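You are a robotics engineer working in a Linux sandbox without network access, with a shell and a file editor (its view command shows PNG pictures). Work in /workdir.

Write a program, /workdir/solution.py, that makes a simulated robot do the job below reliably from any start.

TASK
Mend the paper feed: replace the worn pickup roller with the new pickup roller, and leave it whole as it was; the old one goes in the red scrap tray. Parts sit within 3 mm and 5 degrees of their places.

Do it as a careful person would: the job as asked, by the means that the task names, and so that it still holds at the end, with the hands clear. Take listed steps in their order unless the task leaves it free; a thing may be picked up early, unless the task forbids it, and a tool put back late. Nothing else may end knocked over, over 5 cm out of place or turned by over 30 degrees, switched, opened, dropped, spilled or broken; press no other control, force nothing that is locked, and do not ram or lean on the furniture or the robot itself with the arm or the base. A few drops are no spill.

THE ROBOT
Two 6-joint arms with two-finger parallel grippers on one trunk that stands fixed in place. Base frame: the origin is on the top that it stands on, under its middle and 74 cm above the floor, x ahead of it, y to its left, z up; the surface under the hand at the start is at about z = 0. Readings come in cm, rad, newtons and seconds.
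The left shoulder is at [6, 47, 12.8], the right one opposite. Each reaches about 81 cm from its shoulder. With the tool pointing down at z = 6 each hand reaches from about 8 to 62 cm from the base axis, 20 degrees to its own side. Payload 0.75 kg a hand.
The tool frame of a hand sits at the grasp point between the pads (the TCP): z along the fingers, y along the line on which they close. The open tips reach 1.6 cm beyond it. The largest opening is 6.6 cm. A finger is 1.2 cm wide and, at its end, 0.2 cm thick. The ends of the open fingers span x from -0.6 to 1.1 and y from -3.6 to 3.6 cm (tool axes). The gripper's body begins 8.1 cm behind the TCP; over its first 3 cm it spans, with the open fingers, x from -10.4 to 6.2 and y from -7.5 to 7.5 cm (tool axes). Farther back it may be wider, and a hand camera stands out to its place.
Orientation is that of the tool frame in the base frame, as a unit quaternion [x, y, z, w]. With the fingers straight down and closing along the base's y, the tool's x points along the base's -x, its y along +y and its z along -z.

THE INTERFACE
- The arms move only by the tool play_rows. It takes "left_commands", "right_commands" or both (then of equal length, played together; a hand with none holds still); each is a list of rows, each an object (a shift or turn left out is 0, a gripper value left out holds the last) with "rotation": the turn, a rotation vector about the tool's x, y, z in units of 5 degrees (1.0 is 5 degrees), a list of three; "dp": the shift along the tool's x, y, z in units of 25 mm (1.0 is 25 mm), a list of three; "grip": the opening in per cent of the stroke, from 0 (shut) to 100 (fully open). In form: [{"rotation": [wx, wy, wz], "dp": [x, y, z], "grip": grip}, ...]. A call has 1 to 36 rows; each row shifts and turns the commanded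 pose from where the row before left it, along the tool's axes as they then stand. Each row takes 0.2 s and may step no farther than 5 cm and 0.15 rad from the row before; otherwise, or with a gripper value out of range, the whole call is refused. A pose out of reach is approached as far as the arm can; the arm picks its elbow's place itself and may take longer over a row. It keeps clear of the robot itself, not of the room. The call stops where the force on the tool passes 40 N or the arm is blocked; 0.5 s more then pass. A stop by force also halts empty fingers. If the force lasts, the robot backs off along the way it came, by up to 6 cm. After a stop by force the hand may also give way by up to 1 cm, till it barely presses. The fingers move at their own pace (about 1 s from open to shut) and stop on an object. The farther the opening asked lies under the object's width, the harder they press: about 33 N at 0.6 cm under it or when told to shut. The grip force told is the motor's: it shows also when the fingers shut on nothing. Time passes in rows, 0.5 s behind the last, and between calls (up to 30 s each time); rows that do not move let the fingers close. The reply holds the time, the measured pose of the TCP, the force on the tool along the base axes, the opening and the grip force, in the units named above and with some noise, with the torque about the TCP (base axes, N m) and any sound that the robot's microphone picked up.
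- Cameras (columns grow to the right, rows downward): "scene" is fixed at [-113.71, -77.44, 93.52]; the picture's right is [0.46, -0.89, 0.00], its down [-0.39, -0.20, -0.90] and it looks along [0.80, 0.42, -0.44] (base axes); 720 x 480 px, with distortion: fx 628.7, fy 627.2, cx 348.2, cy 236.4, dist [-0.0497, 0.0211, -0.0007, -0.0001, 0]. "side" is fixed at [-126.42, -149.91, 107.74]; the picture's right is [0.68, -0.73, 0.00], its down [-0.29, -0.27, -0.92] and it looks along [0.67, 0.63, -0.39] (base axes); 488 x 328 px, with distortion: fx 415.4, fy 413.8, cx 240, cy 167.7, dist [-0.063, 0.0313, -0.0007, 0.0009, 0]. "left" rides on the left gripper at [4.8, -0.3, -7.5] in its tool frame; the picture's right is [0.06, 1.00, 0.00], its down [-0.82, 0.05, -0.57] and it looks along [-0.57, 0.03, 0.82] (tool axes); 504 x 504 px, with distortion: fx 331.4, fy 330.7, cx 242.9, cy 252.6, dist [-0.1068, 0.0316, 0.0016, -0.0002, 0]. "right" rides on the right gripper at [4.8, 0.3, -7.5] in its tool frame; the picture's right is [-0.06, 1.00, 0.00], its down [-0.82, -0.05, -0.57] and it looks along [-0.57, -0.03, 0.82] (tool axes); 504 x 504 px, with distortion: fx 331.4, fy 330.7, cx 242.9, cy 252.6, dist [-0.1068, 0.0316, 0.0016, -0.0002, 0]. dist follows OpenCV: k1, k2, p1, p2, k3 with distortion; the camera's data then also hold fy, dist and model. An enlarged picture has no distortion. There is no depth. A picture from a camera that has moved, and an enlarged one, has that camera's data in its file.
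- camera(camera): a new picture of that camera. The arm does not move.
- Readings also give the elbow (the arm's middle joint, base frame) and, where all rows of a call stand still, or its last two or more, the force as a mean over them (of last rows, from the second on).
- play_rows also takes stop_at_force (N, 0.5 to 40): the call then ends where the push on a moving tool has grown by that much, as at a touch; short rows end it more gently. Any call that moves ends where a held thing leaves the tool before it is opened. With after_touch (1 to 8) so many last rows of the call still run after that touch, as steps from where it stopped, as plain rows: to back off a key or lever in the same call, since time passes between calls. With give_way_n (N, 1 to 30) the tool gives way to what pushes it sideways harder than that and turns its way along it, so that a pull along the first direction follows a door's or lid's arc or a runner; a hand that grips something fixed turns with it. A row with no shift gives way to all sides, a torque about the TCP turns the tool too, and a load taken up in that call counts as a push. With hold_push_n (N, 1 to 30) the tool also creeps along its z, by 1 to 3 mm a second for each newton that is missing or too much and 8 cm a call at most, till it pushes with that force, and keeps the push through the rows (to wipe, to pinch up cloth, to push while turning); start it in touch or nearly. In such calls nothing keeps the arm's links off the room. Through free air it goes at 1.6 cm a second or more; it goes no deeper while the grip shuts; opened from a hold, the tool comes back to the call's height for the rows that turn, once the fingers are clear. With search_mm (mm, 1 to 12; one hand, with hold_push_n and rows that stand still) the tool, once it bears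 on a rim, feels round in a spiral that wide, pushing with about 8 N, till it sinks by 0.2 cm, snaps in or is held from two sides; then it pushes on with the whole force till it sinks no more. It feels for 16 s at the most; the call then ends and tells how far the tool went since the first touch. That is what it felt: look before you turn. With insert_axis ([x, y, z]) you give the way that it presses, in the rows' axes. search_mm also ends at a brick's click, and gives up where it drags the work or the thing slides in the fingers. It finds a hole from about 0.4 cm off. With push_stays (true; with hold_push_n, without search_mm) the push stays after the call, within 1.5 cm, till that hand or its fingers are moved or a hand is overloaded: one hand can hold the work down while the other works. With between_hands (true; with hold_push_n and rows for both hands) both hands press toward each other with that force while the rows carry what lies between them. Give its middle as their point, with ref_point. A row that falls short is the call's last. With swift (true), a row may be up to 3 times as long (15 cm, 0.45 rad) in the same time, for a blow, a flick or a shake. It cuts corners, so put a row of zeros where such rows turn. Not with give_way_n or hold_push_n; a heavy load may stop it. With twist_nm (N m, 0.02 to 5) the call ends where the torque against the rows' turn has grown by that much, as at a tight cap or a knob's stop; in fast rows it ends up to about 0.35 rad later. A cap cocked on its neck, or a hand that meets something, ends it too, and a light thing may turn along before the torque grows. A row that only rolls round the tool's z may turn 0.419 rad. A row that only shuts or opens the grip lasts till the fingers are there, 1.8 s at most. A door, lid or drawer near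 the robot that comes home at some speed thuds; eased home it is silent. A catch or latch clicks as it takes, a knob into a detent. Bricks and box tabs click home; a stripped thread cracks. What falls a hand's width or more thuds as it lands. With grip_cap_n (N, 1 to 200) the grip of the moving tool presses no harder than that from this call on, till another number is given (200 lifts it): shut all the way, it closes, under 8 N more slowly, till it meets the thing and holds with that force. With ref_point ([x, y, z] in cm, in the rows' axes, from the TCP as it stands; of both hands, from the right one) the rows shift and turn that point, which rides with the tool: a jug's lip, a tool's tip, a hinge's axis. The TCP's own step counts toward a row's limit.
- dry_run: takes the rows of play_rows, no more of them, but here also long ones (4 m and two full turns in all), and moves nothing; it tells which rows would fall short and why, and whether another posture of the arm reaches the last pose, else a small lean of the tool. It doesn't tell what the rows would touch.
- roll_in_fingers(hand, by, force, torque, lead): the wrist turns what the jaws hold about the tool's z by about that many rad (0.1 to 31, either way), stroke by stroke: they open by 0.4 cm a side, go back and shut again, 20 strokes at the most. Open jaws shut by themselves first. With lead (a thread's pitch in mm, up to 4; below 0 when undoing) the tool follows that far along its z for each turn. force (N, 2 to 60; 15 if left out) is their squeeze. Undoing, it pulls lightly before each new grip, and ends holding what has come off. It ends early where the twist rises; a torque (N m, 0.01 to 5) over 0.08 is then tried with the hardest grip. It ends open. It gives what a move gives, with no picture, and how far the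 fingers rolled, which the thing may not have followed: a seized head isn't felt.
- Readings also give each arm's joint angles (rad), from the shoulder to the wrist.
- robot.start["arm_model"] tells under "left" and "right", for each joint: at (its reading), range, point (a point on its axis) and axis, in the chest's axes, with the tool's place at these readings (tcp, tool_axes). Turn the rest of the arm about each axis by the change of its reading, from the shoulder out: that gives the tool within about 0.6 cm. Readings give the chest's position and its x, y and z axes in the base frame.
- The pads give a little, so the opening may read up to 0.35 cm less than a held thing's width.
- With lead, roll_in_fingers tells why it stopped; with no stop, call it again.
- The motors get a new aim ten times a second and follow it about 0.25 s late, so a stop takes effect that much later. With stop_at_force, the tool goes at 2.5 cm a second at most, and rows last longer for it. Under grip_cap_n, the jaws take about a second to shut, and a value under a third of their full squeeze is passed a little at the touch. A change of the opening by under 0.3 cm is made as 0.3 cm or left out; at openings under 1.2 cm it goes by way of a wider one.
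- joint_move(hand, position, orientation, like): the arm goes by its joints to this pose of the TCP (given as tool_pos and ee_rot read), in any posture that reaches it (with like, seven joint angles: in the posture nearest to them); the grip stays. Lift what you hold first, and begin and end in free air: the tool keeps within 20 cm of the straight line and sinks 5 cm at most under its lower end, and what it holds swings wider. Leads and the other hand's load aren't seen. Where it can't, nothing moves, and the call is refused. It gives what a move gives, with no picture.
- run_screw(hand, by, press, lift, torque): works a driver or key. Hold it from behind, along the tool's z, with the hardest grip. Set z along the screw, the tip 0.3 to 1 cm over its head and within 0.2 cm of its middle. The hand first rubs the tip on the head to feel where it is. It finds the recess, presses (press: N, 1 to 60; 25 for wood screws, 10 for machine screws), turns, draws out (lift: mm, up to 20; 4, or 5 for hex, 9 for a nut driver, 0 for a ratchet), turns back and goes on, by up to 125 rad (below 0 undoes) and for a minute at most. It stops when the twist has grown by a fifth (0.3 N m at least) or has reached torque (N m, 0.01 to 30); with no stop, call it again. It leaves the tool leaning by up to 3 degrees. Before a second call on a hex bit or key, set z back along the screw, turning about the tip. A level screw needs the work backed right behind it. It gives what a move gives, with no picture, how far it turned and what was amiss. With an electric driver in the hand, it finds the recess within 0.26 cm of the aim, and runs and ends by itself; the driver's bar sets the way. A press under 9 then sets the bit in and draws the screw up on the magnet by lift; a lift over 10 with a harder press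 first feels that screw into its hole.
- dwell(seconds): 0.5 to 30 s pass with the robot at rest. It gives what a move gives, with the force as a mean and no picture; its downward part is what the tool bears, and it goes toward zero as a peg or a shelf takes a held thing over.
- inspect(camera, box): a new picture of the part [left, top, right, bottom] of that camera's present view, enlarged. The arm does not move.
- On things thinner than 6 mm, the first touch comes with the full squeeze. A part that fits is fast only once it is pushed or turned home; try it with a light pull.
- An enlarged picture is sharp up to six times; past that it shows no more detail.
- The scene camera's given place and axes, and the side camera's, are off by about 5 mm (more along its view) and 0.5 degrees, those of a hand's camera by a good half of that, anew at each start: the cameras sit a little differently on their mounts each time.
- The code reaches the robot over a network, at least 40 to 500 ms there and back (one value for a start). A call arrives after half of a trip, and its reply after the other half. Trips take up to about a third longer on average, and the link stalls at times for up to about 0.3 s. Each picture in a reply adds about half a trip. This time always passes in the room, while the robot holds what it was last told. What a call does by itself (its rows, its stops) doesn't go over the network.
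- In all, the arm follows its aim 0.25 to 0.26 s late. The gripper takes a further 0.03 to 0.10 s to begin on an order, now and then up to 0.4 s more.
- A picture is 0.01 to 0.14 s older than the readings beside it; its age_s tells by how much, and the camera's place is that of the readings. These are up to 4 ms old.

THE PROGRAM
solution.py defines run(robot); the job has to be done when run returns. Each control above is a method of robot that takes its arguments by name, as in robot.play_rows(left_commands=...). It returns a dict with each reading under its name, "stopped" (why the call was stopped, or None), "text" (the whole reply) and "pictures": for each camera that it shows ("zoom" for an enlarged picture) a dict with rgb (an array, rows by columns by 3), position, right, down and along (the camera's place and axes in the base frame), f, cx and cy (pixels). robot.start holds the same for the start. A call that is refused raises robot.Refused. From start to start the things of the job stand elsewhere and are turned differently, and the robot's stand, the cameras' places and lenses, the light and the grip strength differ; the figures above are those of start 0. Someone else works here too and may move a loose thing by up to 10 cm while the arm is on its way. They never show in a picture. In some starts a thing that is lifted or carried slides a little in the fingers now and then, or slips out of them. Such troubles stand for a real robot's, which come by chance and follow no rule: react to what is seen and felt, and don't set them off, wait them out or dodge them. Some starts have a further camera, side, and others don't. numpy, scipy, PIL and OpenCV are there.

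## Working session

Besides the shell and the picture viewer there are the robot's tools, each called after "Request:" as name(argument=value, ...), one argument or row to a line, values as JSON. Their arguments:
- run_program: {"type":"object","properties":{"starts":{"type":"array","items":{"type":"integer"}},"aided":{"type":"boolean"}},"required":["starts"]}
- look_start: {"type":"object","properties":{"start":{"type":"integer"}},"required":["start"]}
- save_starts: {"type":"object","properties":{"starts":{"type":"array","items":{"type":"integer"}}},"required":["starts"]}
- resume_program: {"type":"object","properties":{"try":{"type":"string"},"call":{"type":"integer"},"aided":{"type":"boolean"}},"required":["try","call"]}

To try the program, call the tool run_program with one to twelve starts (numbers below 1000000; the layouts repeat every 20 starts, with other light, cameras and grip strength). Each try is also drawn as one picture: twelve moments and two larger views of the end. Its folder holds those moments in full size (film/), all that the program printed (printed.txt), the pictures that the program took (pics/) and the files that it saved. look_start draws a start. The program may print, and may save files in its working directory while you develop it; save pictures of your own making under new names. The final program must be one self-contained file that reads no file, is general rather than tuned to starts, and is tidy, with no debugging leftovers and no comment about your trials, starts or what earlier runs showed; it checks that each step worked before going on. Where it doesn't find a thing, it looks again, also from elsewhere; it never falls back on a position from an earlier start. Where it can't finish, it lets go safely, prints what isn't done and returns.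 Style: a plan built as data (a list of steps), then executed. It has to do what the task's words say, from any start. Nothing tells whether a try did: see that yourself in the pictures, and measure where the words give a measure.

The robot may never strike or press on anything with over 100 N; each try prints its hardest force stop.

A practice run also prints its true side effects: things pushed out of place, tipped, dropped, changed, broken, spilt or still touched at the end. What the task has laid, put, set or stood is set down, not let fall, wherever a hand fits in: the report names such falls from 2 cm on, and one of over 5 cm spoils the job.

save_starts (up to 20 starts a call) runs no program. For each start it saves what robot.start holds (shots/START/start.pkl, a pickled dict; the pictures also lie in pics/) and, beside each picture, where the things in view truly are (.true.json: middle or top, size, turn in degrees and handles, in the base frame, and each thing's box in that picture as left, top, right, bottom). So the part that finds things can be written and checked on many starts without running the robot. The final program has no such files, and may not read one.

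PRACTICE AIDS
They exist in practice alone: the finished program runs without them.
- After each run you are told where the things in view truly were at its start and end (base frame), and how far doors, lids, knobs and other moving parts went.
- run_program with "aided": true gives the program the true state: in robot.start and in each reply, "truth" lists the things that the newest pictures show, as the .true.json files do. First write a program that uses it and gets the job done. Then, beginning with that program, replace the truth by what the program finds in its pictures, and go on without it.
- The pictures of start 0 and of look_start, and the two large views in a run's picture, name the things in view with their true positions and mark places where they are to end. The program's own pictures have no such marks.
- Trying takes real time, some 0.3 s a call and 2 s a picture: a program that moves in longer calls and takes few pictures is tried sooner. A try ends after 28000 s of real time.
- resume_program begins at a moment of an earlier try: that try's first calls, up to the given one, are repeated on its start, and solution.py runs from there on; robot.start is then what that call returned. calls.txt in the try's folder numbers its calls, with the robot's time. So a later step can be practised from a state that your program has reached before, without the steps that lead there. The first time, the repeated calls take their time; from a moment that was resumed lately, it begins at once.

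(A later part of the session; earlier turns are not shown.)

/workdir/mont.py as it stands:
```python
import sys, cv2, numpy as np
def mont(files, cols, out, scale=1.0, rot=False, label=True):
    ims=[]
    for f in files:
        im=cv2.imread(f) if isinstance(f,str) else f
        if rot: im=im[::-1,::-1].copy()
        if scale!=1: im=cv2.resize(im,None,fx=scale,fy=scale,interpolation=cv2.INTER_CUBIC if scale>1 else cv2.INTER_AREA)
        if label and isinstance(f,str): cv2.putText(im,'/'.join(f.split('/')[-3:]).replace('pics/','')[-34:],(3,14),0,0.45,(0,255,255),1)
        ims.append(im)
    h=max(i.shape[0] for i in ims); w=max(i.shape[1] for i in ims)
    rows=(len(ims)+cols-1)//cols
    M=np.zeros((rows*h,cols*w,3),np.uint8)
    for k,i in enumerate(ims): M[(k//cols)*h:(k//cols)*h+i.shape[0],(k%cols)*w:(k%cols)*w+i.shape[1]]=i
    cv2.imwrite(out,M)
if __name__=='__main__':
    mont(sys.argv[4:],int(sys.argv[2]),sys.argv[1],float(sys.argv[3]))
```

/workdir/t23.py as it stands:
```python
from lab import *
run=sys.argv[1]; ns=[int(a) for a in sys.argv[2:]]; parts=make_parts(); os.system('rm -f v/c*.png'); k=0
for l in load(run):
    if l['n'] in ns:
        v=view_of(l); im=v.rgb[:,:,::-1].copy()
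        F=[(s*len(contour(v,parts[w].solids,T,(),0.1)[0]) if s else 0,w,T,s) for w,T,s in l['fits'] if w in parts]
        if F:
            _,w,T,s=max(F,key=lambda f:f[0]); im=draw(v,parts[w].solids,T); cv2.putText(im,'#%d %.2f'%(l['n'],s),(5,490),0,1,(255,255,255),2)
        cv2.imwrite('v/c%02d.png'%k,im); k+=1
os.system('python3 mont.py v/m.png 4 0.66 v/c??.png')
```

```bash
cd /workdir && awk '/#179 /,/#262 /' runs/020_start0/trace.txt | cut -c1-230 | head -150
```

```text
  #179 fit gear share 0.96 moved [0.03 0.01 0.04] [ 0.08 -0.05 -0.  ] world [28.76 -9.68 11.97] tilt 1.2 head 46 n 226 true [28.8, -9.7, 11.9] tilt 1 yaw -91.0
     grasp [ 0.54 -0.03  1.42] [-43.89   0.05] False tilt 1.2
SAY TIP gear lean -43
 -- travel right
  #180 223.8 r n23 [ -5.8  -16.18   6.94] part [ -7.17 -16.21   6.28] lag [0.05 0.19 0.18] F [1.2 0.8 2.4] w 3.79   
 -- set_down right
  #182 fit gear share 0.47 moved [-0.07 -0.29  0.1 ] [0.16 0.02 0.  ] world [ 22.54 -25.47   6.61] tilt 87.0 head -0 n 211 true [22.7, -25.5, 6.4] tilt 87 yaw 155.0
     grasp [ 0.54 -0.03  1.42] [-43.89   0.05] False tilt 87.1
  - descend
  #183 225.3 r n1 [ -5.84 -16.29   6.17] part [ -7.21 -16.33   5.52] lag [0.06 0.19 0.25] F [1.2 0.6 1.9] w 3.79   
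  #184 226.2 r n1 [ -5.79 -16.29   5.41] part [ -7.16 -16.32   4.76] lag [0.13 0.25 0.2 ] F [0.6 0.8 3.5] w 3.79   
  #185 227.0 r n1 [ -5.94 -16.42   4.67] part [ -7.31 -16.46   4.03] lag [0.03 0.18 0.16] F [1.  1.4 2.7] w 3.79   
  #186 227.8 r n1 [ -5.9  -16.42   4.05] part [ -7.27 -16.46   3.41] lag [0.04 0.15 0.24] F [0.8 0.5 2.7] w 3.79   
  #187 228.7 r n1 [ -5.82 -16.39   3.53] part [ -7.19 -16.42   2.88] lag [0.1  0.16 0.16] F [0.8 0.8 2.7] w 3.79   
  - press
  #188 229.5 r n1 [ -5.87 -16.4    3.4 ] part [ -7.25 -16.43   2.75] lag [0.05 0.15 0.23] F [ 0.3 -1.1  2.9] w 3.79   
  #189 230.3 r n1 [ -5.85 -16.33   3.09] part [ -7.22 -16.36   2.44] lag [0.08 0.22 0.12] F [-0.3  1.   1.5] w 3.79   
  #190 231.2 r n1 [ -5.83 -16.37   2.99] part [ -7.21 -16.4    2.36] lag [0.1  0.18 0.23] F [0.6 0.4 3. ] w 3.79   
  #191 232.0 r n1 [ -5.83 -16.4    2.78] part [ -7.21 -16.43   2.14] lag [0.1  0.15 0.21] F [-1.2 -0.3  2.6] w 3.79   
  #192 232.9 r n1 [ -5.8  -16.37   2.56] part [ -7.18 -16.4    1.92] lag [0.13 0.18 0.19] F [-0.6 -0.5  2. ] w 3.79   
  #193 233.7 r n1 [ -5.8  -16.37   2.53] part [ -7.17 -16.4    1.89] lag [0.14 0.18 0.36] F [0.6 0.3 6.1] w 3.79   
  #194 234.5 r n1 [ -5.79 -16.36   2.52] part [ -7.17 -16.38   1.88] lag [0.15 0.19 0.55] F [-0.1 -0.8 10.5] w 3.79   
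 -- let_go right
  #195 235.4 r n1 [ -5.79 -16.36   2.51] part [ -7.17 -16.38   1.88] lag [0.15 0.19 0.1 ] F [1.3 0.5 5.3] w 3.79   
  #196 236.4 r n1 [ -5.8  -16.36   2.51]  lag [0.14 0.19 0.1 ] F [ 1.8 -0.4  0.8] w 5.19   
  - rise_to
  #197 238.8 r n9 [ -6.08 -16.48   7.46]  lag [-0.18  0.04 -0.59] F [-0.8  0.5 -4.2] w 5.19   
 -- travel right
  #198 241.9 r n12 [-12.41 -16.14  10.67]  lag [-0.04  0.19 -0.28] F [3.  3.8 0.3] w 5.19   
  #199 fit gear share 0.12 moved [-0.17  0.22 -0.01] [0. 0. 0.] world [ 23.03 -25.07   0.79] tilt 0.0 head -53 n 277 true [22.8, -25.3, 1.9] tilt 90 yaw 89.0
  #199 fit gear share 0.50 moved [0.31 0.3  0.14] [0.01 0.02 0.  ] world [ 22.82 -24.98   0.66] tilt 180.0 head -150 n 218 true [22.8, -25.3, 1.9] tilt 90 yaw 89.0
  #199 fit gear share 0.67 moved [-0.25 -0.01  0.06] [ 2.43  0.01 -0.  ] world [ 22.42 -25.31   2.2 ] tilt 90.0 head -2 n 218 true [22.8, -25.3, 1.9] tilt 90 yaw 89.0
  #199 fit gear share 0.50 moved [-0.05  0.13  0.17] [24.78 -0.03  0.  ] world [ 22.55 -25.39   2.  ] tilt 90.0 head 5 n 218 true [22.8, -25.3, 1.9] tilt 90 yaw 89.0
  #199 fit gear share 0.34 moved [0.02 0.22 0.35] [ 9.05  0.02 -0.  ] world [ 22.45 -24.92   1.93] tilt 90.0 head 51 n 218 true [22.8, -25.3, 1.9] tilt 90 yaw 89.0
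  #199 fit gear share 0.00 moved [ 0.02  0.21 -0.44] [ 4.22  0.   -0.  ] world [ 22.21 -25.7    1.93] tilt 90.0 head 86 n 1 true [22.8, -25.3, 1.9] tilt 90 yaw 89.0
  #199 fit gear share 0.17 moved [-0.01  0.52  0.06] [ 2.59  0.01 -0.  ] world [ 21.91 -25.45   1.96] tilt 90.0 head 117 n 250 true [22.8, -25.3, 1.9] tilt 90 yaw 89.0
  #199 fit gear share 0.20 moved [0.01 0.5  0.06] [-5.04  0.   -0.  ] world [ 22.02 -25.72   1.94] tilt 90.0 head 155 n 250 true [22.8, -25.3, 1.9] tilt 90 yaw 89.0
  #199 fit gear share 0.27 moved [ 0.07  0.   -0.28] [0.51 0.02 0.  ] world [ 22.64 -25.25   1.88] tilt 90.0 head 179 n 253 true [22.8, -25.3, 1.9] tilt 90 yaw 89.0
  #199 fit gear share 0.23 moved [ 0.11 -0.34  0.15] [4.96 0.01 0.  ] world [ 22.03 -24.98   1.84] tilt 90.0 head -155 n 250 true [22.8, -25.3, 1.9] tilt 90 yaw 89.0
  #199 fit gear share 0.16 moved [ 0.01 -0.43  0.26] [-4.97 -0.01  0.  ] world [ 21.92 -25.31   1.94] tilt 90.0 head -115 n 250 true [22.8, -25.3, 1.9] tilt 90 yaw 89.0
  #199 fit gear share 0.00 moved [0. 0. 0.] [0. 0. 0.] world [ 22.36 -25.26   1.95] tilt 90.0 head -90 n 1 true [22.8, -25.3, 1.9] tilt 90 yaw 89.0
  #199 fit gear share 0.28 moved [ 0.03 -0.15  0.32] [-2.65  0.02 -0.  ] world [ 22.42 -25.59   1.92] tilt 90.0 head -57 n 218 true [22.8, -25.3, 1.9] tilt 90 yaw 89.0
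  #199 fit gear share 0.60 moved [-0.11 -0.15  0.12] [-25.24  -0.04   0.  ] world [ 22.5  -25.11   2.06] tilt 90.0 head -5 n 218 true [22.8, -25.3, 1.9] tilt 90 yaw 89.0
  #200 fit gear share 0.39 moved [0.03 0.04 0.05] [-1.46 -0.   -0.  ] world [ 22.47 -25.25   2.18] tilt 90.0 head -1 n 218 true [22.8, -25.3, 1.9] tilt 90 yaw 89.0
  #200 fit gear share 0.26 moved [-0.03  0.    0.02] [-0.27 -0.02 -0.  ] world [ 22.52 -25.1    2.09] tilt 89.9 head -4 n 218 true [22.8, -25.3, 1.9] tilt 90 yaw 89.0
  #200 fit gear share 0.13 moved [-0.05  0.03  0.08] [-0.03 -0.    0.  ] world [ 22.87 -24.94   0.57] tilt 180.0 head 148 n 218 true [22.8, -25.3, 1.9] tilt 90 yaw 89.0
  #200 fit gear share 0.28 moved [-0.14  0.05 -0.06] [ 2.69 -0.02  0.  ] world [ 22.49 -25.38   2.14] tilt 89.9 head 3 n 218 true [22.8, -25.3, 1.9] tilt 90 yaw 89.0
SAY   now 90 true 90
 -- take_up right
  #201 244.1 r n1 [-12.42 -16.17  10.63]  lag [-0.05  0.16 -0.32] F [2.1 4.3 0. ] w 5.69   
 -- travel right
  #202 247.3 r n13 [ -7.02 -16.06   8.48]  lag [0.14 0.32 0.23] F [-0.6  1.   2.4] w 5.69   
  #203 fit gear share 0.60 moved [-0.22  0.06  0.14] [ 0.54  0.01 -0.  ] world [ 22.36 -25.19   2.17] tilt 90.0 head -2 n 218 true [22.8, -25.3, 1.9] tilt 90 yaw 89.0
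  #204 fit gear share 0.44 moved [ 0.08 -0.    0.09] [-0.57  0.01 -0.  ] world [ 22.45 -25.19   2.09] tilt 90.0 head -1 n 218 true [22.8, -25.3, 1.9] tilt 90 yaw 89.0
  #205 fit gear share 0.60 moved [-0.23  0.06  0.15] [0.93 0.01 0.  ] world [ 22.35 -25.19   2.18] tilt 90.0 head -2 n 218 true [22.8, -25.3, 1.9] tilt 90 yaw 89.0
  #206 fit gear share 0.44 moved [ 0.07 -0.01  0.07] [-0.93 -0.06 -0.  ] world [ 22.42 -25.19   2.11] tilt 90.0 head -1 n 218 true [22.8, -25.3, 1.9] tilt 90 yaw 89.0
SAY tip gear: the gear is not where it was
  - rise_to
  #207 250.8 r n9 [ -7.06 -16.65  14.28]  lag [-0.04 -0.18 -0.37] F [-0.4  0.2 -5. ] w 5.69   
  #208 252.3 r n1 [ -7.05 -16.65  14.32]  lag [-0.03 -0.18 -0.33] F [-0.8  0.4  0. ] w 6.58   
  #209 fit gear share 0.20 moved [-0.05 -0.44 -0.06] [-0.  0.  0.] world [ 30.27 -17.96   0.74] tilt 0.0 head 78 n 225 true [22.8, -25.3, 1.9] tilt 90 yaw 89.0
  #209 fit gear share 0.30 moved [ 0.13  0.69 -0.06] [ 0. -0. -0.] world [ 30.09 -16.89   0.86] tilt 180.0 head -7 n 123 true [22.8, -25.3, 1.9] tilt 90 yaw 89.0
  #209 fit gear share 0.16 moved [ 0.04 -0.09 -0.14] [ 1.15 -0.   -0.  ] world [ 28.76 -18.26   1.91] tilt 90.0 head -1 n 172 true [22.8, -25.3, 1.9] tilt 90 yaw 89.0
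  #209 fit gear share 0.21 moved [-0.05 -0.72 -0.14] [-6.18  0.    0.  ] world [ 29.09 -18.78   2.  ] tilt 90.0 head 36 n 218 true [22.8, -25.3, 1.9] tilt 90 yaw 89.0
  #209 fit gear share 0.26 moved [-0.    0.28 -0.09] [-0.99  0.   -0.  ] world [ 28.6  -18.09   1.95] tilt 90.0 head 61 n 218 true [22.8, -25.3, 1.9] tilt 90 yaw 89.0
  #209 fit gear share 0.36 moved [ 0.1   0.69 -0.14] [-2.4  0.  -0. ] world [ 28.18 -18.3    1.85] tilt 90.0 head 92 n 201 true [22.8, -25.3, 1.9] tilt 90 yaw 89.0
  #209 fit gear share 0.00 moved [-0.05 -0.22 -0.14] [6.53 0.01 0.  ] world [ 29.24 -18.13   2.  ] tilt 90.0 head 113 n 1 true [22.8, -25.3, 1.9] tilt 90 yaw 89.0
  #209 fit gear share 0.16 moved [0.01 0.04 0.01] [ 3.39 -0.    0.  ] world [ 28.9  -18.15   1.94] tilt 90.0 head 147 n 242 true [22.8, -25.3, 1.9] tilt 90 yaw 89.0
  #209 fit gear share 0.22 moved [0.06 0.24 0.29] [ 5.62 -0.01  0.  ] world [ 28.61 -18.33   1.89] tilt 90.0 head 174 n 256 true [22.8, -25.3, 1.9] tilt 90 yaw 89.0
  #209 fit gear share 0.17 moved [-0.08  0.12 -0.01] [ 1.   -0.01  0.  ] world [ 28.96 -18.25   2.03] tilt 90.0 head -151 n 274 true [22.8, -25.3, 1.9] tilt 90 yaw 89.0
  #209 fit gear share 0.19 moved [ 0.    0.19 -0.03] [-2.55  0.01 -0.  ] world [ 29.11 -18.25   1.95] tilt 90.0 head -117 n 251 true [22.8, -25.3, 1.9] tilt 90 yaw 89.0
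  #209 fit gear share 0.32 moved [-0.01 -0.32  0.12] [ 0.  0. -0.] world [ 28.58 -18.28   1.96] tilt 90.0 head -90 n 250 true [22.8, -25.3, 1.9] tilt 90 yaw 89.0
  #209 fit gear share 0.26 moved [0.06 0.05 0.19] [ 0.47  0.01 -0.  ] world [ 29.03 -18.3    1.89] tilt 90.0 head -60 n 180 true [22.8, -25.3, 1.9] tilt 90 yaw 89.0
  #209 fit gear share 0.12 moved [ 0.01 -0.4   0.16] [-3.72  0.    0.  ] world [ 28.87 -18.54   1.94] tilt 90.0 head -26 n 177 true [22.8, -25.3, 1.9] tilt 90 yaw 89.0
  #210 fit gear share 0.13 moved [-0.04  0.07  0.05] [ 1.32  0.01 -0.  ] world [ 28.13 -18.26   1.89] tilt 90.0 head 91 n 218 true [22.8, -25.3, 1.9] tilt 90 yaw 89.0
 -- travel right
  - rise_to
  #211 256.0 r n10 [ -6.99 -16.7   20.73]  lag [-0.06 -0.11 -0.6 ] F [ 1.1  0.2 -3.6] w 6.58   
  #212 259.3 r n13 [-10.75 -20.45  30.57]  lag [-0.37 -0.01 -0.44] F [-2.3 -1.6 -4.5] w 6.58   
  #213 fit gear share 0.47 moved [0.14 0.07 0.  ] [0.01 0.01 0.  ] world [ 22.97 -25.11   0.8 ] tilt 0.0 head -35 n 277 true [22.8, -25.3, 1.9] tilt 90 yaw 89.0
  #213 fit gear share 0.23 moved [-0.49  0.18 -0.02] [-0.  0. -0.] world [ 23.29 -25.02   0.82] tilt 180.0 head 144 n 218 true [22.8, -25.3, 1.9] tilt 90 yaw 89.0
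  #213 fit gear share 0.58 moved [-0.02 -0.15  0.11] [-1.05 -0.01  0.  ] world [ 22.61 -25.46   1.97] tilt 90.0 head 1 n 218 true [22.8, -25.3, 1.9] tilt 90 yaw 89.0
  #213 fit gear share 0.27 moved [-0.01  0.11  0.11] [ 3.98  0.01 -0.  ] world [ 22.56 -25.22   1.96] tilt 90.0 head 26 n 218 true [22.8, -25.3, 1.9] tilt 90 yaw 89.0
  #213 fit gear share 0.24 moved [0.   0.46 0.31] [-3.74  0.    0.  ] world [ 22.21 -24.8    1.95] tilt 90.0 head 64 n 218 true [22.8, -25.3, 1.9] tilt 90 yaw 89.0
  #213 fit gear share 0.16 moved [0.01 0.2  0.02] [-9.16 -0.    0.  ] world [ 22.17 -25.32   1.94] tilt 90.0 head 99 n 218 true [22.8, -25.3, 1.9] tilt 90 yaw 89.0
  #213 fit gear share 0.18 moved [ 0.    0.16 -0.09] [ 0.76 -0.   -0.  ] world [ 22.41 -25.47   1.95] tilt 90.0 head 119 n 232 true [22.8, -25.3, 1.9] tilt 90 yaw 89.0
  #213 fit gear share 0.22 moved [-0.01  0.08 -0.08] [-3.04 -0.   -0.  ] world [ 22.51 -25.47   1.96] tilt 90.0 head 153 n 251 true [22.8, -25.3, 1.9] tilt 90 yaw 89.0
  #213 fit gear share 0.29 moved [ 0.02 -0.15  0.13] [-0.45  0.01 -0.  ] world [ 22.36 -25.18   1.93] tilt 90.0 head -180 n 250 true [22.8, -25.3, 1.9] tilt 90 yaw 89.0
  #213 fit gear share 0.25 moved [ 0.01 -0.05  0.04] [-8.26  0.    0.  ] world [ 22.5  -25.4    1.94] tilt 90.0 head -142 n 250 true [22.8, -25.3, 1.9] tilt 90 yaw 89.0
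  #213 fit gear share 0.26 moved [-0.01 -0.12 -0.04] [-4.79 -0.    0.  ] world [ 22.47 -25.26   1.96] tilt 90.0 head -115 n 250 true [22.8, -25.3, 1.9] tilt 90 yaw 89.0
  #213 fit gear share 0.24 moved [ 0.01 -0.19 -0.03] [ 3.29  0.01 -0.  ] world [ 22.26 -25.3    1.94] tilt 90.0 head -93 n 251 true [22.8, -25.3, 1.9] tilt 90 yaw 89.0
  #213 fit gear share 0.19 moved [ 0.   -0.03  0.05] [ 1.56 -0.01  0.  ] world [ 22.48 -25.4    1.95] tilt 90.0 head -62 n 218 true [22.8, -25.3, 1.9] tilt 90 yaw 89.0
  #213 fit gear share 0.31 moved [0.01 0.27 0.24] [-9.95  0.01  0.  ] world [ 22.9  -25.09   1.94] tilt 90.0 head -20 n 218 true [22.8, -25.3, 1.9] tilt 90 yaw 89.0
  #214 fit gear share 0.38 moved [-0.12 -0.    0.01] [ 0.6   0.08 -0.  ] world [ 22.62 -25.48   2.08] tilt 90.1 head 0 n 218 true [22.8, -25.3, 1.9] tilt 90 yaw 89.0
  #214 fit gear share 0.19 moved [0.03 0.14 0.06] [ 0.02  0.   -0.  ] world [ 23.   -24.97   0.86] tilt 0.0 head -65 n 277 true [22.8, -25.3, 1.9] tilt 90 yaw 89.0
 -- travel right
  #215 265.7 r n23 [  0.2  -20.2   30.75]  lag [-0.41  0.12 -0.25] F [-3.1 -2.3 -4.5] w 6.58   
  #216 fit gear share 0.48 moved [ 0.05 -0.11  0.15] [ 0.02 -0.01 -0.  ] world [ 22.34 -25.07   0.95] tilt 0.0 head -105 n 277 true [22.8, -25.3, 1.9] tilt 90 yaw 89.0
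  #216 fit gear share 0.22 moved [-0.18  0.09 -0.04] [-0.01  0.   -0.  ] world [ 22.48 -24.89   0.84] tilt 180.0 head 105 n 218 true [22.8, -25.3, 1.9] tilt 90 yaw 89.0
  #216 fit gear share 0.72 moved [0.06 0.04 0.26] [ 1.14 -0.04 -0.  ] world [ 22.75 -25.26   1.89] tilt 90.0 head -1 n 251 true [22.8, -25.3, 1.9] tilt 90 yaw 89.0
  #216 fit gear share 0.15 moved [ 0.   -0.17 -0.06] [-2.69 -0.   -0.  ] world [ 22.51 -25.42   1.95] tilt 90.0 head 33 n 137 true [22.8, -25.3, 1.9] tilt 90 yaw 89.0
  #216 fit gear share 0.18 moved [ 0.01 -0.53  0.14] [-4.45 -0.    0.  ] world [ 22.97 -25.39   1.94] tilt 90.0 head 64 n 218 true [22.8, -25.3, 1.9] tilt 90 yaw 89.0
  #216 fit gear share 0.31 moved [-0.    0.73  0.05] [-7.05 -0.01  0.  ] world [ 21.67 -25.23   1.95] tilt 90.0 head 97 n 218 true [22.8, -25.3, 1.9] tilt 90 yaw 89.0
  #216 fit gear share 0.23 moved [-0.    0.1   0.09] [-2.42 -0.    0.  ] world [ 22.33 -25.27   1.95] tilt 90.0 head 122 n 218 true [22.8, -25.3, 1.9] tilt 90 yaw 89.0
  #216 fit gear share 0.46 moved [0.03 0.66 0.17] [-5.03  0.01 -0.  ] world [ 21.99 -25.82   1.92] tilt 90.0 head 155 n 218 true [22.8, -25.3, 1.9] tilt 90 yaw 89.0
  #216 fit gear share 0.38 moved [-0.01 -0.07  0.04] [-1.24  0.02  0.  ] world [ 22.46 -25.23   1.96] tilt 90.0 head -179 n 218 true [22.8, -25.3, 1.9] tilt 90 yaw 89.0
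  #216 fit gear share 0.00 moved [0. 0. 0.] [0. 0. 0.] world [ 22.5  -25.28   1.95] tilt 90.0 head -150 n 1 true [22.8, -25.3, 1.9] tilt 90 yaw 89.0
  #216 fit gear share 0.29 moved [-0.01  0.37  0.08] [ 6.74 -0.01 -0.  ] world [ 22.7  -25.48   1.96] tilt 90.0 head -127 n 251 true [22.8, -25.3, 1.9] tilt 90 yaw 89.0
  #216 fit gear share 0.33 moved [-0.04 -0.03 -0.04] [ 0.45  0.   -0.  ] world [ 22.46 -25.24   1.99] tilt 90.0 head -90 n 251 true [22.8, -25.3, 1.9] tilt 90 yaw 89.0
  #216 fit gear share 0.24 moved [ 0.02 -0.01  0.2 ] [ 2.79  0.01 -0.  ] world [ 22.56 -25.48   1.93] tilt 90.0 head -63 n 251 true [22.8, -25.3, 1.9] tilt 90 yaw 89.0
  #216 fit gear share 0.47 moved [-0.06 -0.33  0.13] [-17.49   0.02   0.  ] world [ 22.53 -25.41   2.01] tilt 90.0 head -13 n 251 true [22.8, -25.3, 1.9] tilt 90 yaw 89.0
  #217 fit gear share 0.84 moved [ 0.11  0.05 -0.04] [ 0.01 -0.05  0.  ] world [ 22.72 -25.2    1.79] tilt 89.9 head -1 n 251 true [22.8, -25.3, 1.9] tilt 90 yaw 89.0
  #217 fit gear share 0.14 moved [0.01 0.08 0.03] [-0.  0.  0.] world [ 22.35 -24.99   0.98] tilt 0.0 head -100 n 277 true [22.8, -25.3, 1.9] tilt 90 yaw 89.0
  #217 fit gear share 0.33 moved [-0.19  0.03  0.02] [-3.7  -0.01 -0.  ] world [ 22.57 -25.33   2.19] tilt 90.0 head -9 n 251 true [22.8, -25.3, 1.9] tilt 90 yaw 89.0
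  #217 fit gear share 0.27 moved [-0.   -0.01  0.01] [1.7  0.03 0.  ] world [ 21.99 -25.79   1.93] tilt 90.0 head 153 n 218 true [22.8, -25.3, 1.9] tilt 90 yaw 89.0
  #217 fit gear share 0.22 moved [-0.04 -0.18  0.07] [ 3.9  -0.02 -0.  ] world [ 22.39 -25.     2.  ] tilt 90.0 head 177 n 218 true [22.8, -25.3, 1.9] tilt 90 yaw 89.0
 -- travel right
  #218 272.3 r n23 [-11.98 -15.63  10.96]  lag [0.13 0.18 0.12] F [0.5 0.3 3. ] w 6.58   
  #219 fit gear share 0.13 moved [-0.19 -0.28  0.05] [-0. -0.  0.] world [ 22.99 -25.61   0.85] tilt 0.0 head 102 n 277 true [22.8, -25.3, 1.9] tilt 90 yaw 89.0
  #219 fit gear share 0.26 moved [ 0.49 -0.22  0.01] [-0. -0.  0.] world [ 29.97 -17.9    0.81] tilt 0.0 head 109 n 234 true [22.8, -25.3, 1.9] tilt 90 yaw 89.0
  #219 fit gear share 0.43 moved [0.51 0.3  0.05] [-0.01  0.02  0.  ] world [ 22.61 -25.02   0.75] tilt 180.0 head 139 n 218 true [22.8, -25.3, 1.9] tilt 90 yaw 89.0
  #219 fit gear share 0.19 moved [-0.47 -0.12 -0.03] [0. 0. 0.] world [ 29.84 -17.84   0.83] tilt 180.0 head -147 n 161 true [22.8, -25.3, 1.9] tilt 90 yaw 89.0
  #219 fit gear share 0.75 moved [-0.37  0.06 -0.01] [0.3  0.02 0.  ] world [ 22.37 -25.21   2.32] tilt 90.0 head -0 n 218 true [22.8, -25.3, 1.9] tilt 90 yaw 89.0
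  #219 fit gear share 0.06 moved [ 0.01 -0.37 -0.07] [-0.19  0.    0.  ] world [ 28.16 -18.51   1.94] tilt 90.0 head 0 n 158 true [22.8, -25.3, 1.9] tilt 90 yaw 89.0
  #219 fit gear share 0.58 moved [-0.14  0.17  0.11] [27.  0.  0.] world [ 22.49 -25.42   2.09] tilt 90.0 head 3 n 218 true [22.8, -25.3, 1.9] tilt 90 yaw 89.0
  #219 fit gear share 0.16 moved [ 0.05 -0.15 -0.26] [-5.92 -0.01  0.  ] world [ 28.04 -18.34   1.9 ] tilt 90.0 head 36 n 173 true [22.8, -25.3, 1.9] tilt 90 yaw 89.0
  #219 fit gear share 0.25 moved [0.   0.31 0.15] [-2.83  0.03 -0.  ] world [ 22.14 -24.96   1.94] tilt 90.0 head 63 n 218 true [22.8, -25.3, 1.9] tilt 90 yaw 89.0
  #219 fit gear share 0.22 moved [-0.01  0.13  0.07] [ 8.51  0.   -0.  ] world [ 28.25 -18.09   1.96] tilt 90.0 head 51 n 186 true [22.8, -25.3, 1.9] tilt 90 yaw 89.0
  #219 fit gear share 0.18 moved [ 0.02  0.11 -0.1 ] [-7.89  0.01  0.  ] world [ 22.15 -25.38   1.93] tilt 90.0 head 98 n 250 true [22.8, -25.3, 1.9] tilt 90 yaw 89.0
  #219 fit gear share 0.37 moved [-0.03 -0.17  0.05] [-3.26 -0.01 -0.  ] world [ 28.35 -18.1    1.98] tilt 90.0 head 93 n 218 true [22.8, -25.3, 1.9] tilt 90 yaw 89.0
  #219 fit gear share 0.20 moved [-0.    0.51  0.05] [ 5.03  0.01 -0.  ] world [ 21.97 -25.44   1.95] tilt 90.0 head 115 n 250 true [22.8, -25.3, 1.9] tilt 90 yaw 89.0
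  #219 fit gear share 0.27 moved [ 0.   -0.64  0.06] [-4.96 -0.01  0.  ] world [ 28.69 -17.82   1.95] tilt 90.0 head 125 n 239 true [22.8, -25.3, 1.9] tilt 90 yaw 89.0
  #219 fit gear share 0.24 moved [-0.06  0.48  0.19] [ 5.57 -0.01  0.  ] world [ 22.01 -25.52   2.01] tilt 90.0 head 144 n 249 true [22.8, -25.3, 1.9] tilt 90 yaw 89.0
  #219 fit gear share 0.15 moved [-0.01  0.01 -0.13] [-6.41 -0.    0.  ] world [ 28.29 -18.31   1.96] tilt 90.0 head 156 n 248 true [22.8, -25.3, 1.9] tilt 90 yaw 89.0
  #219 fit gear share 0.25 moved [ 0.01  0.13 -0.23] [ 4.42  0.01 -0.  ] world [ 22.6  -25.34   1.94] tilt 90.0 head 176 n 252 true [22.8, -25.3, 1.9] tilt 90 yaw 89.0
  #219 fit gear share 0.14 moved [-0.01  0.05 -0.23] [ 2.02 -0.   -0.  ] world [ 28.46 -18.18   1.96] tilt 90.0 head 178 n 234 true [22.8, -25.3, 1.9] tilt 90 yaw 89.0
  #219 fit gear share 0.34 moved [ 0.09 -0.58 -0.17] [-11.17  -0.     0.  ] world [ 22.32 -24.8    1.86] tilt 90.0 head -139 n 250 true [22.8, -25.3, 1.9] tilt 90 yaw 89.0
  #219 fit gear share 0.22 moved [-0.06 -0.12 -0.34] [-2.37  0.   -0.  ] world [ 28.48 -17.9    2.01] tilt 90.0 head -148 n 226 true [22.8, -25.3, 1.9] tilt 90 yaw 89.0
  #219 fit gear share 0.21 moved [ 0.08 -0.34  0.23] [-3.24 -0.02 -0.  ] world [ 22.01 -25.32   1.87] tilt 90.0 head -117 n 249 true [22.8, -25.3, 1.9] tilt 90 yaw 89.0
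  #219 fit gear share 0.23 moved [-0.01  0.22  0.04] [-0.58  0.    0.  ] world [ 28.4  -18.3    1.96] tilt 90.0 head -119 n 233 true [22.8, -25.3, 1.9] tilt 90 yaw 89.0
  #219 fit gear share 0.21 moved [-0.   -0.03  0.26] [-4.73  0.02 -0.  ] world [ 22.42 -25.52   1.95] tilt 90.0 head -85 n 218 true [22.8, -25.3, 1.9] tilt 90 yaw 89.0
  #219 fit gear share 0.30 moved [ 0.02 -0.09  0.24] [ 0.5   0.05 -0.  ] world [ 28.13 -18.39   1.93] tilt 90.0 head -90 n 250 true [22.8, -25.3, 1.9] tilt 90 yaw 89.0
  #219 fit gear share 0.22 moved [ 0.03 -0.41 -0.43] [-1.92  0.   -0.  ] world [ 21.83 -25.09   1.92] tilt 90.0 head -58 n 218 true [22.8, -25.3, 1.9] tilt 90 yaw 89.0
  #219 fit gear share 0.26 moved [ 0.02 -0.16  0.12] [-2.39 -0.02 -0.  ] world [ 28.17 -18.32   1.93] tilt 90.0 head -58 n 180 true [22.8, -25.3, 1.9] tilt 90 yaw 89.0
  #219 fit gear share 0.73 moved [-0.35 -0.3   0.05] [-28.06   0.01  -0.  ] world [ 22.38 -25.18   2.3 ] tilt 90.0 head -2 n 218 true [22.8, -25.3, 1.9] tilt 90 yaw 89.0
  #219 fit gear share 0.02 moved [ 0.    0.02 -0.03] [ 0.16 -0.   -0.  ] world [ 28.21 -18.12   1.95] tilt 90.0 head -30 n 128 true [22.8, -25.3, 1.9] tilt 90 yaw 89.0
  #220 fit gear share 0.38 moved [ 0.12 -0.02  0.1 ] [ 0.58 -0.03  0.  ] world [ 22.47 -25.23   2.2 ] tilt 90.0 head -1 n 218 true [22.8, -25.3, 1.9] tilt 90 yaw 89.0
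  #220 fit gear share 0.38 moved [ 0.1  -0.07  0.1 ] [-1.06 -0.02 -0.  ] world [ 22.47 -25.23   2.2 ] tilt 90.0 head -1 n 218 true [22.8, -25.3, 1.9] tilt 90 yaw 89.0
  #220 fit gear share 0.27 moved [-0.11  0.06 -0.01] [ 0.78 -0.01 -0.  ] world [ 22.47 -25.37   2.21] tilt 90.0 head 2 n 218 true [22.8, -25.3, 1.9] tilt 90 yaw 89.0
  #220 fit gear share 0.17 moved [-0.01  0.05  0.04] [-0.02  0.    0.  ] world [ 22.62 -24.97   0.71] tilt 180.0 head 119 n 218 true [22.8, -25.3, 1.9] tilt 90 yaw 89.0
```

```bash
cd /workdir && awk '/#207 /,0' runs/020_start4/trace.txt | cut -c1-230 | head -80; grep -n "^#22[0-6]" runs/020_start4/texts.txt | cut -c1-500
```

```text
  #207 263.6 r n43 [ -8.72 -14.4   11.15]  lag [-0.07  0.12 -0.25] F [ 4.   5.9 -0.7] w 5.24   
  #208 fit gear share 0.37 moved [-0.19 -0.18 -0.06] [-0.02  0.    0.  ] world [ 21.25 -12.2    0.74] tilt 0.0 head 81 n 277 true [22.3, -13.6, 1.9] tilt 90 yaw 29.0
  #208 fit gear share 0.52 moved [-0.02 -0.72 -0.1 ] [-0. -0. -0.] world [ 21.49 -12.8    0.9 ] tilt 180.0 head 38 n 218 true [22.3, -13.6, 1.9] tilt 90 yaw 29.0
  #208 fit gear share 0.28 moved [-0.02 -0.71  0.17] [-17.    -0.02  -0.  ] world [ 21.97 -13.26   1.97] tilt 90.0 head 17 n 250 true [22.3, -13.6, 1.9] tilt 90 yaw 29.0
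  #208 fit gear share 0.00 moved [0. 0. 0.] [-0. -0.  0.] world [ 21.83 -12.78   1.95] tilt 90.0 head 30 n 1 true [22.3, -13.6, 1.9] tilt 90 yaw 29.0
  #208 fit gear share 0.30 moved [ 0.   -0.24  0.19] [-11.24   0.01   0.  ] world [ 21.99 -12.67   1.95] tilt 90.0 head 71 n 218 true [22.3, -13.6, 1.9] tilt 90 yaw 29.0
  #208 fit gear share 0.43 moved [ 0.03  0.57 -0.02] [-1.28 -0.01 -0.  ] world [ 21.24 -12.8    1.92] tilt 90.0 head 91 n 218 true [22.3, -13.6, 1.9] tilt 90 yaw 29.0
  #208 fit gear share 0.26 moved [-0.04  0.28  0.07] [8.03 0.02 0.  ] world [ 21.66 -12.82   1.99] tilt 90.0 head 112 n 218 true [22.3, -13.6, 1.9] tilt 90 yaw 29.0
  #208 fit gear share 0.32 moved [ 0.06 -0.49  0.31] [-2.69  0.01  0.  ] world [ 21.78 -12.23   1.89] tilt 90.0 head 153 n 218 true [22.3, -13.6, 1.9] tilt 90 yaw 29.0
  #208 fit gear share 0.28 moved [-0.04 -0.61  0.12] [-7.8   0.01 -0.  ] world [ 21.71 -12.28   1.99] tilt 90.0 head -172 n 218 true [22.3, -13.6, 1.9] tilt 90 yaw 29.0
  #208 fit gear share 0.31 moved [ 0.01  0.21 -0.19] [-3.79 -0.03  0.  ] world [ 22.13 -12.91   1.94] tilt 90.0 head -146 n 231 true [22.3, -13.6, 1.9] tilt 90 yaw 29.0
  #208 fit gear share 0.33 moved [0.06 0.1  0.37] [ 7.32 -0.01  0.  ] world [ 21.64 -13.1    1.89] tilt 90.0 head -127 n 250 true [22.3, -13.6, 1.9] tilt 90 yaw 29.0
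  #208 fit gear share 0.44 moved [ 0.16  0.04 -0.29] [-1.03  0.   -0.  ] world [ 21.88 -12.49   1.79] tilt 90.0 head -89 n 251 true [22.3, -13.6, 1.9] tilt 90 yaw 29.0
  #208 fit gear share 0.82 moved [-0.04 -0.01  0.62] [ 1.81 -0.01  0.  ] world [ 22.11 -13.34   1.99] tilt 90.0 head -62 n 252 true [22.3, -13.6, 1.9] tilt 90 yaw 29.0
  #208 fit gear share 0.29 moved [-0.04 -0.05 -0.18] [ 4.51 -0.01  0.  ] world [ 21.61 -12.79   1.99] tilt 90.0 head -35 n 250 true [22.3, -13.6, 1.9] tilt 90 yaw 29.0
  #209 fit gear share 0.81 moved [ 0.04 -0.02 -0.05] [0.37 0.11 0.  ] world [ 22.07 -13.31   1.95] tilt 90.1 head -62 n 252 true [22.3, -13.6, 1.9] tilt 90 yaw 29.0
  #209 fit gear share 0.22 moved [-0.02 -0.05 -0.11] [-0.  0. -0.] world [ 21.51 -12.85   1.01] tilt 180.0 head 98 n 218 true [22.3, -13.6, 1.9] tilt 90 yaw 29.0
  #209 fit gear share 0.26 moved [-0.19 -0.01 -0.13] [-3.28  0.07  0.  ] world [ 21.21 -12.94   2.11] tilt 90.1 head 95 n 218 true [22.3, -13.6, 1.9] tilt 90 yaw 29.0
  #209 fit gear share 0.24 moved [ 0.08 -0.06 -0.05] [-0.77 -0.03 -0.  ] world [ 21.83 -12.44   1.71] tilt 90.0 head -88 n 251 true [22.3, -13.6, 1.9] tilt 90 yaw 29.0
  #209 fit gear share 0.21 moved [ 0.01 -0.03  0.17] [ 0.01 -0.01 -0.  ] world [ 21.26 -12.23   0.91] tilt 0.0 head 99 n 277 true [22.3, -13.6, 1.9] tilt 90 yaw 29.0
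     not painted as gear
SAY   now 90 true 90
 -- take_up right
  #210 266.3 r n1 [ -8.71 -14.4   11.11]  lag [-0.06  0.12 -0.29] F [ 3.   4.9 -0.1] w 5.75   
 -- travel right
  #211 269.6 r n13 [-12.17  -8.45   8.4 ]  lag [ 0.  -0.2  0.1] F [-0.9 -6.6  0.1] w 5.75   
  #212 fit gear share 0.68 moved [-0.23  0.13 -0.02] [0.64 0.02 0.  ] world [ 22.12 -13.27   2.18] tilt 90.0 head -63 n 218 true [22.3, -13.6, 1.9] tilt 90 yaw 29.0
  #212 fit gear share 0.29 moved [ 0.   -0.27 -0.03] [ 0.25 -0.    0.  ] world [ 32.64 -12.44   1.95] tilt 90.0 head -62 n 99 true [22.3, -13.6, 1.9] tilt 90 yaw 29.0
  #213 fit gear share 0.62 moved [-0.76 -0.16 -0.09] [-0.67 -0.1   0.  ] world [ 21.95 -13.26   2.95] tilt 89.9 head -62 n 218 true [22.3, -13.6, 1.9] tilt 90 yaw 29.0
  - descend
  #214 272.4 r n7 [-12.59  -7.97   7.42]  lag [ 0.07  0.   -0.26] F [-0.2  4.7 -0.1] w 5.75   
  #215 273.8 r n4 [-12.71  -7.9    7.28]  lag [0.17 0.22 0.3 ] F [0.8 1.3 3.3] w 5.71   
  #216 274.8 r n2 [-12.86  -8.1    6.58]  lag [0.09 0.25 0.32] F [-0.4 -0.3  5.2] w 5.75   
  #217 275.7 r n1 [-13.43  -8.16   7.21]  lag [-0.51  0.33  1.23] F [-5.7 -7.8 22.5] w 5.75   
  #218 fit gear share 0.16 moved [-0.02  0.33  0.12] [-4.98 -0.01  0.  ] world [ 22.08 -15.83   1.97] tilt 90.0 head -57 n 218 true [23.7, -16.1, 0.8] tilt 180 yaw -93.0
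  #219 fit gear share 0.15 moved [-0.02  0.32  0.13] [-5.05 -0.02  0.  ] world [ 22.08 -15.83   1.97] tilt 90.0 head -57 n 218 true [23.7, -16.1, 0.8] tilt 180 yaw -93.0
SAY tip gear: the gear is not where it was
  - rise_to
  #220 279.1 r n11 [-12.83  -8.59  13.14]  lag [ 0.09 -0.07 -0.51] F [-0.5  5.3 -4.2] w 5.75   
  #221 280.2 r n2 [-12.96  -8.66  14.26]  lag [-0.04 -0.13 -0.55] F [-0.7  2.1 -3.2] w 5.75   
  #222 281.2 r n1 [-12.97  -8.64  14.3 ]  lag [-0.05 -0.11 -0.51] F [ 0.3  1.4 -4.3] w 6.6   
  #223 fit gear share 0.14 moved [ 0.37 -0.09  0.05] [-0.  0.  0.] world [ 33.69 -12.66   0.85] tilt 0.0 head 72 n 174 true [23.7, -16.1, 0.8] tilt 180 yaw -93.0
  #223 fit gear share 0.00 moved [0. 0. 0.] [-0.  0.  0.] world [35.37  2.34  0.8 ] tilt 0.0 head -16 n 16 true [23.7, -16.1, 0.8] tilt 180 yaw -93.0
  #223 fit gear share 0.00 moved [0. 0. 0.] [ 0. -0. -0.] world [42.05  0.02  0.8 ] tilt 0.0 head -16 n 1 true [23.7, -16.1, 0.8] tilt 180 yaw -93.0
  #223 fit gear share 0.13 moved [ 0.39 -0.18  0.06] [-0.  0.  0.] world [ 32.79 -12.76   0.74] tilt 180.0 head 161 n 147 true [23.7, -16.1, 0.8] tilt 180 yaw -93.0
  #223 fit gear share 0.00 moved [ 0. -0.  0.] [-0.  0. -0.] world [35.2   2.22  0.8 ] tilt 180.0 head 164 n 66 true [23.7, -16.1, 0.8] tilt 180 yaw -93.0
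  #223 fit gear share 0.00 moved [0. 0. 0.] [-0.  0.  0.] world [41.83 -0.09  0.8 ] tilt 180.0 head 164 n 1 true [23.7, -16.1, 0.8] tilt 180 yaw -93.0
  #223 fit gear share 0.14 moved [-0.02  0.09  0.16] [-1.64 -0.   -0.  ] world [ 31.6  -12.71   1.97] tilt 90.0 head 2 n 120 true [23.7, -16.1, 0.8] tilt 180 yaw -93.0
  #223 fit gear share 0.00 moved [0. 0. 0.] [-0.  0. -0.] world [39.4  -1.35  1.95] tilt 90.0 head 0 n 1 true [23.7, -16.1, 0.8] tilt 180 yaw -93.0
  #223 fit gear share 0.10 moved [ 0.    0.02 -0.01] [1.19 0.   0.  ] world [ 31.44 -12.82   1.95] tilt 90.0 head 29 n 146 true [23.7, -16.1, 0.8] tilt 180 yaw -93.0
  #223 fit gear share 0.00 moved [0. 0. 0.] [-0.  0. -0.] world [39.4  -1.35  1.95] tilt 90.0 head 30 n 1 true [23.7, -16.1, 0.8] tilt 180 yaw -93.0
  #223 fit gear share 0.18 moved [-0.06  0.42 -0.09] [-3.49  0.02 -0.  ] world [ 30.99 -12.67   2.01] tilt 90.0 head 63 n 214 true [23.7, -16.1, 0.8] tilt 180 yaw -93.0
  #223 fit gear share 0.00 moved [0. 0. 0.] [-0.  0. -0.] world [39.4  -1.35  1.95] tilt 90.0 head 60 n 1 true [23.7, -16.1, 0.8] tilt 180 yaw -93.0
  #223 fit gear share 0.39 moved [-0.01  0.22  0.12] [ 1.88  0.01 -0.  ] world [ 31.25 -12.7    1.96] tilt 90.0 head 88 n 218 true [23.7, -16.1, 0.8] tilt 180 yaw -93.0
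  #223 fit gear share 0.00 moved [0. 0. 0.] [-0.  0. -0.] world [39.4  -1.35  1.95] tilt 90.0 head 90 n 1 true [23.7, -16.1, 0.8] tilt 180 yaw -93.0
  #223 fit gear share 0.29 moved [0.01 0.03 0.22] [ 0.74 -0.    0.  ] world [ 31.33 -12.64   1.94] tilt 90.0 head 119 n 92 true [23.7, -16.1, 0.8] tilt 180 yaw -93.0
  #223 fit gear share 0.00 moved [0. 0. 0.] [-0.  0.  0.] world [39.4  -1.35  1.95] tilt 90.0 head 120 n 1 true [23.7, -16.1, 0.8] tilt 180 yaw -93.0
  #223 fit gear share 0.12 moved [ 0.02  0.29 -0.09] [-1.28  0.    0.  ] world [ 31.37 -13.13   1.93] tilt 90.0 head 151 n 195 true [23.7, -16.1, 0.8] tilt 180 yaw -93.0
  #223 fit gear share 0.00 moved [0. 0. 0.] [-0.  0.  0.] world [39.4  -1.35  1.95] tilt 90.0 head 150 n 1 true [23.7, -16.1, 0.8] tilt 180 yaw -93.0
  #223 fit gear share 0.12 moved [ 0.   -0.11  0.02] [ 0.39 -0.   -0.  ] world [ 31.43 -12.7    1.95] tilt 90.0 head 180 n 163 true [23.7, -16.1, 0.8] tilt 180 yaw -93.0
  #223 fit gear share 0.00 moved [0. 0. 0.] [-0. -0.  0.] world [39.4  -1.35  1.95] tilt 90.0 head -180 n 1 true [23.7, -16.1, 0.8] tilt 180 yaw -93.0
  #223 fit gear share 0.13 moved [0.06 0.01 0.02] [ 1.23  0.01 -0.  ] world [ 31.42 -12.83   1.89] tilt 90.0 head -151 n 196 true [23.7, -16.1, 0.8] tilt 180 yaw -93.0
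  #223 fit gear share 0.00 moved [0. 0. 0.] [-0. -0.  0.] world [39.4  -1.35  1.95] tilt 90.0 head -150 n 1 true [23.7, -16.1, 0.8] tilt 180 yaw -93.0
  #223 fit gear share 0.42 moved [ 0.09 -0.18  0.06] [-2.07 -0.   -0.  ] world [ 31.29 -12.8    1.86] tilt 90.0 head -118 n 181 true [23.7, -16.1, 0.8] tilt 180 yaw -93.0
  #223 fit gear share 0.00 moved [0. 0. 0.] [-0. -0.  0.] world [39.4  -1.35  1.95] tilt 90.0 head -120 n 1 true [23.7, -16.1, 0.8] tilt 180 yaw -93.0
  #223 fit gear share 0.21 moved [ 0.03 -0.57 -0.01] [ 0.88  0.01 -0.  ] world [ 30.87 -12.81   1.92] tilt 90.0 head -91 n 231 true [23.7, -16.1, 0.8] tilt 180 yaw -93.0
  #223 fit gear share 0.00 moved [0. 0. 0.] [-0. -0.  0.] world [39.4  -1.35  1.95] tilt 90.0 head -90 n 1 true [23.7, -16.1, 0.8] tilt 180 yaw -93.0
  #223 fit gear share 0.26 moved [ 0.03 -0.22 -0.26] [ 0.29 -0.   -0.  ] world [ 31.13 -12.7    1.92] tilt 90.0 head -60 n 57 true [23.7, -16.1, 0.8] tilt 180 yaw -93.0
  #223 fit gear share 0.00 moved [0. 0. 0.] [ 0. -0. -0.] world [39.4  -1.35  1.95] tilt 90.0 head -60 n 1 true [23.7, -16.1, 0.8] tilt 180 yaw -93.0
  #223 fit gear share 0.10 moved [-0.03 -0.19  0.36] [-1.61  0.   -0.  ] world [ 31.67 -13.15   1.98] tilt 90.0 head -28 n 124 true [23.7, -16.1, 0.8] tilt 180 yaw -93.0
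  #223 fit gear share 0.00 moved [0. 0. 0.] [ 0. -0. -0.] world [39.4  -1.35  1.95] tilt 90.0 head -30 n 1 true [23.7, -16.1, 0.8] tilt 180 yaw -93.0
  #223 fit gear share 1.00 moved [-0.38  0.3  -0.03] [ 0. -0. -0.] world [36.67 -2.26  3.13] tilt 0.0 head -174 n 28 true [23.7, -16.1, 0.8] tilt 180 yaw -93.0
  #223 fit gear share 0.00 moved [-0.24 -0.32 -0.01] [ 0.  0. -0.] world [37.07 -2.99  3.17] tilt 180.0 head -148 n 1 true [23.7, -16.1, 0.8] tilt 180 yaw -93.0
  #224 fit gear share 0.14 moved [-0.03 -0.01  0.02] [-4.43 -0.01  0.  ] world [ 31.32 -12.85   1.89] tilt 90.0 head -114 n 230 true [23.7, -16.1, 0.8] tilt 180 yaw -93.0
  #224 fit gear share 0.18 moved [0.02 0.   0.04] [0.4  0.01 0.  ] world [ 31.26 -12.66   1.95] tilt 90.0 head 88 n 218 true [23.7, -16.1, 0.8] tilt 180 yaw -93.0
  #225 fit gear share 0.40 moved [-0.04  0.23  0.13] [-0.  0.  0.] world [36.63 -2.03  3.26] tilt 0.0 head 76 n 15 true [23.7, -16.1, 0.8] tilt 180 yaw -93.0
 -- travel right
  - rise_to
  #226 284.1 r n2 [-12.98  -8.67  15.01]  lag [-0.06 -0.14 -0.65] F [ 0.6  2.1 -3.4] w 6.6   
     no aim right [ 17.32 -13.65  23.69] 10.878836561560123 spare 7.630890611115468 [ 1.67  0.45  1.91 -1.24  1.79  0.82]
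220:#220 time: 279.1 | left_tool_pos: [24.66, 35.21, 26.08] | left_ee_rot: [0.001, 1.0, -0.005, 0.002] | left_force: [0.2, -0.6, 0.9] | left_ft_torque: [0.02, -0.03, 0.02] | left_grip_width: 6.6 | left_grip_force: 0.0 | left_joint angles: [0.557, -0.456, 0.0, 1.904, 0.009, 1.686, 0.557] | left_elbow: [-0.69, 51.19, 42.39] | right_tool_pos: [21.23, -13.35, 12.83] | right_ee_rot: [-0.441, 0.583, -0.549, 0.406] | right_force: [-0.5, 5.3, -4.2] | right_ft_torque: [0.03, 0.22, 0.04] | right_grip_widt
221:#221 time: 280.2 | left_tool_pos: [24.66, 35.21, 26.08] | left_ee_rot: [0.001, 1.0, -0.005, 0.002] | left_force: [-0.1, 0.9, 0.0] | left_ft_torque: [-0.02, 0.01, 0.02] | left_grip_width: 6.6 | left_grip_force: 0.1 | left_joint angles: [0.557, -0.456, 0.0, 1.904, 0.009, 1.686, 0.557] | left_elbow: [-0.69, 51.19, 42.39] | right_tool_pos: [21.1, -13.41, 13.94] | right_ee_rot: [-0.442, 0.582, -0.55, 0.405] | right_force: [-0.7, 2.1, -3.2] | right_ft_torque: [0.03, 0.14, 0.06] | right_grip_width:
222:#222 time: 281.2 | left_tool_pos: [24.66, 35.21, 26.08] | left_ee_rot: [0.001, 1.0, -0.005, 0.002] | left_force: [0.7, 0.5, 0.0] | left_mean force: [-0.27, 0.02, -0.13] | left_ft_torque: [0.01, 0.01, 0.0] | left_grip_width: 6.6 | left_grip_force: 0.1 | left_joint angles: [0.557, -0.456, 0.0, 1.904, 0.009, 1.686, 0.557] | left_elbow: [-0.69, 51.19, 42.39] | right_tool_pos: [21.09, -13.39, 13.98] | right_ee_rot: [-0.443, 0.581, -0.551, 0.403] | right_force: [0.3, 1.4, -4.3] | right_mean force:
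223:#223 taken
224:#224 4.36 times; it has an f, cx and cy of its own
225:#225 5.69 times; it has an f, cx and cy of its own
226:#226 time: 284.1 | left_tool_pos: [24.66, 35.21, 26.08] | left_ee_rot: [0.001, 1.0, -0.005, 0.002] | left_force: [0.3, 0.4, -0.2] | left_ft_torque: [-0.01, -0.01, 0.0] | left_grip_width: 6.6 | left_grip_force: 0.0 | left_joint angles: [0.557, -0.456, 0.0, 1.904, 0.009, 1.686, 0.557] | left_elbow: [-0.69, 51.19, 42.39] | right_tool_pos: [21.08, -13.42, 14.68] | right_ee_rot: [-0.444, 0.582, -0.55, 0.403] | right_force: [0.6, 2.1, -3.4] | right_ft_torque: [0.06, 0.18, 0.04] | right_grip_width:
```

```bash
cd /workdir && python3 t23.py runs/020_start0 182 199 200 204 214 217 220 261 && cat lab.py | head -40
```

```text
import pickle,glob,os,sys
for f in ('a_geometry','b_vision','c_models','d_arm','e_find'):
    if os.path.exists(f'/workdir/src/{f}.py'): exec(compile(open(f'/workdir/src/{f}.py').read(),f,'exec'))
from mont import mont
np.set_printoptions(suppress=True,linewidth=220,precision=3)
NAMES={'clip':'orange shaft clip','gear':'feed gear','worn roller':'worn pickup roller','new roller':'new pickup roller'}
class FakeHand:
    def __init__(s,M): s.M=M
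    def mount(s): return s.M
def load(run):
    L=pickle.load(open(run+'/log.pkl','rb')); files=[f for f in sorted(glob.glob(run+'/pics/*.png'),key=lambda f:int(os.path.basename(f).split('_')[0])) if not os.path.basename(f).startswith('000')]
    for i,l in enumerate(L): l['file']=files[l.get('k',i+1)]; l['run']=run
    return L
def view_of(l):
    v=View(dict(l['pic'],rgb=cv2.imread(l['file'])[:,:,::-1].copy())); v.opening=l['opening']; v.table=tint_of(l); v.eye=lambda s=None:l['eye']
    Hand.shade(FakeHand(l['mount']),v); return v
def draw(v,solids,T,others=(),step=0.1,im=None):
    im=v.rgb[:,:,::-1].copy() if im is None else im
    P,uv,n,cue=contour(v,solids,T,others,step)
    if len(P):
        off,q=find_edges(v,uv,n,cue,3)
        for u,o,qq in zip(uv,off,q): cv2.circle(im,tuple((u*16).astype(int)),16,(0,255,255) if abs(o)<1.5 and qq>0 else (0,0,255),-1,cv2.LINE_AA,4)
    return im

_T={}
def tint_of(l):
    k=l['run'],l['hand']
    if k not in _T: _T[k]=View(dict(l['pic'],rgb=cv2.imread(f"{k[0]}/pics/000_{k[1]}.png")[:,:,::-1].copy())).table_tint()
    return _T[k]
```

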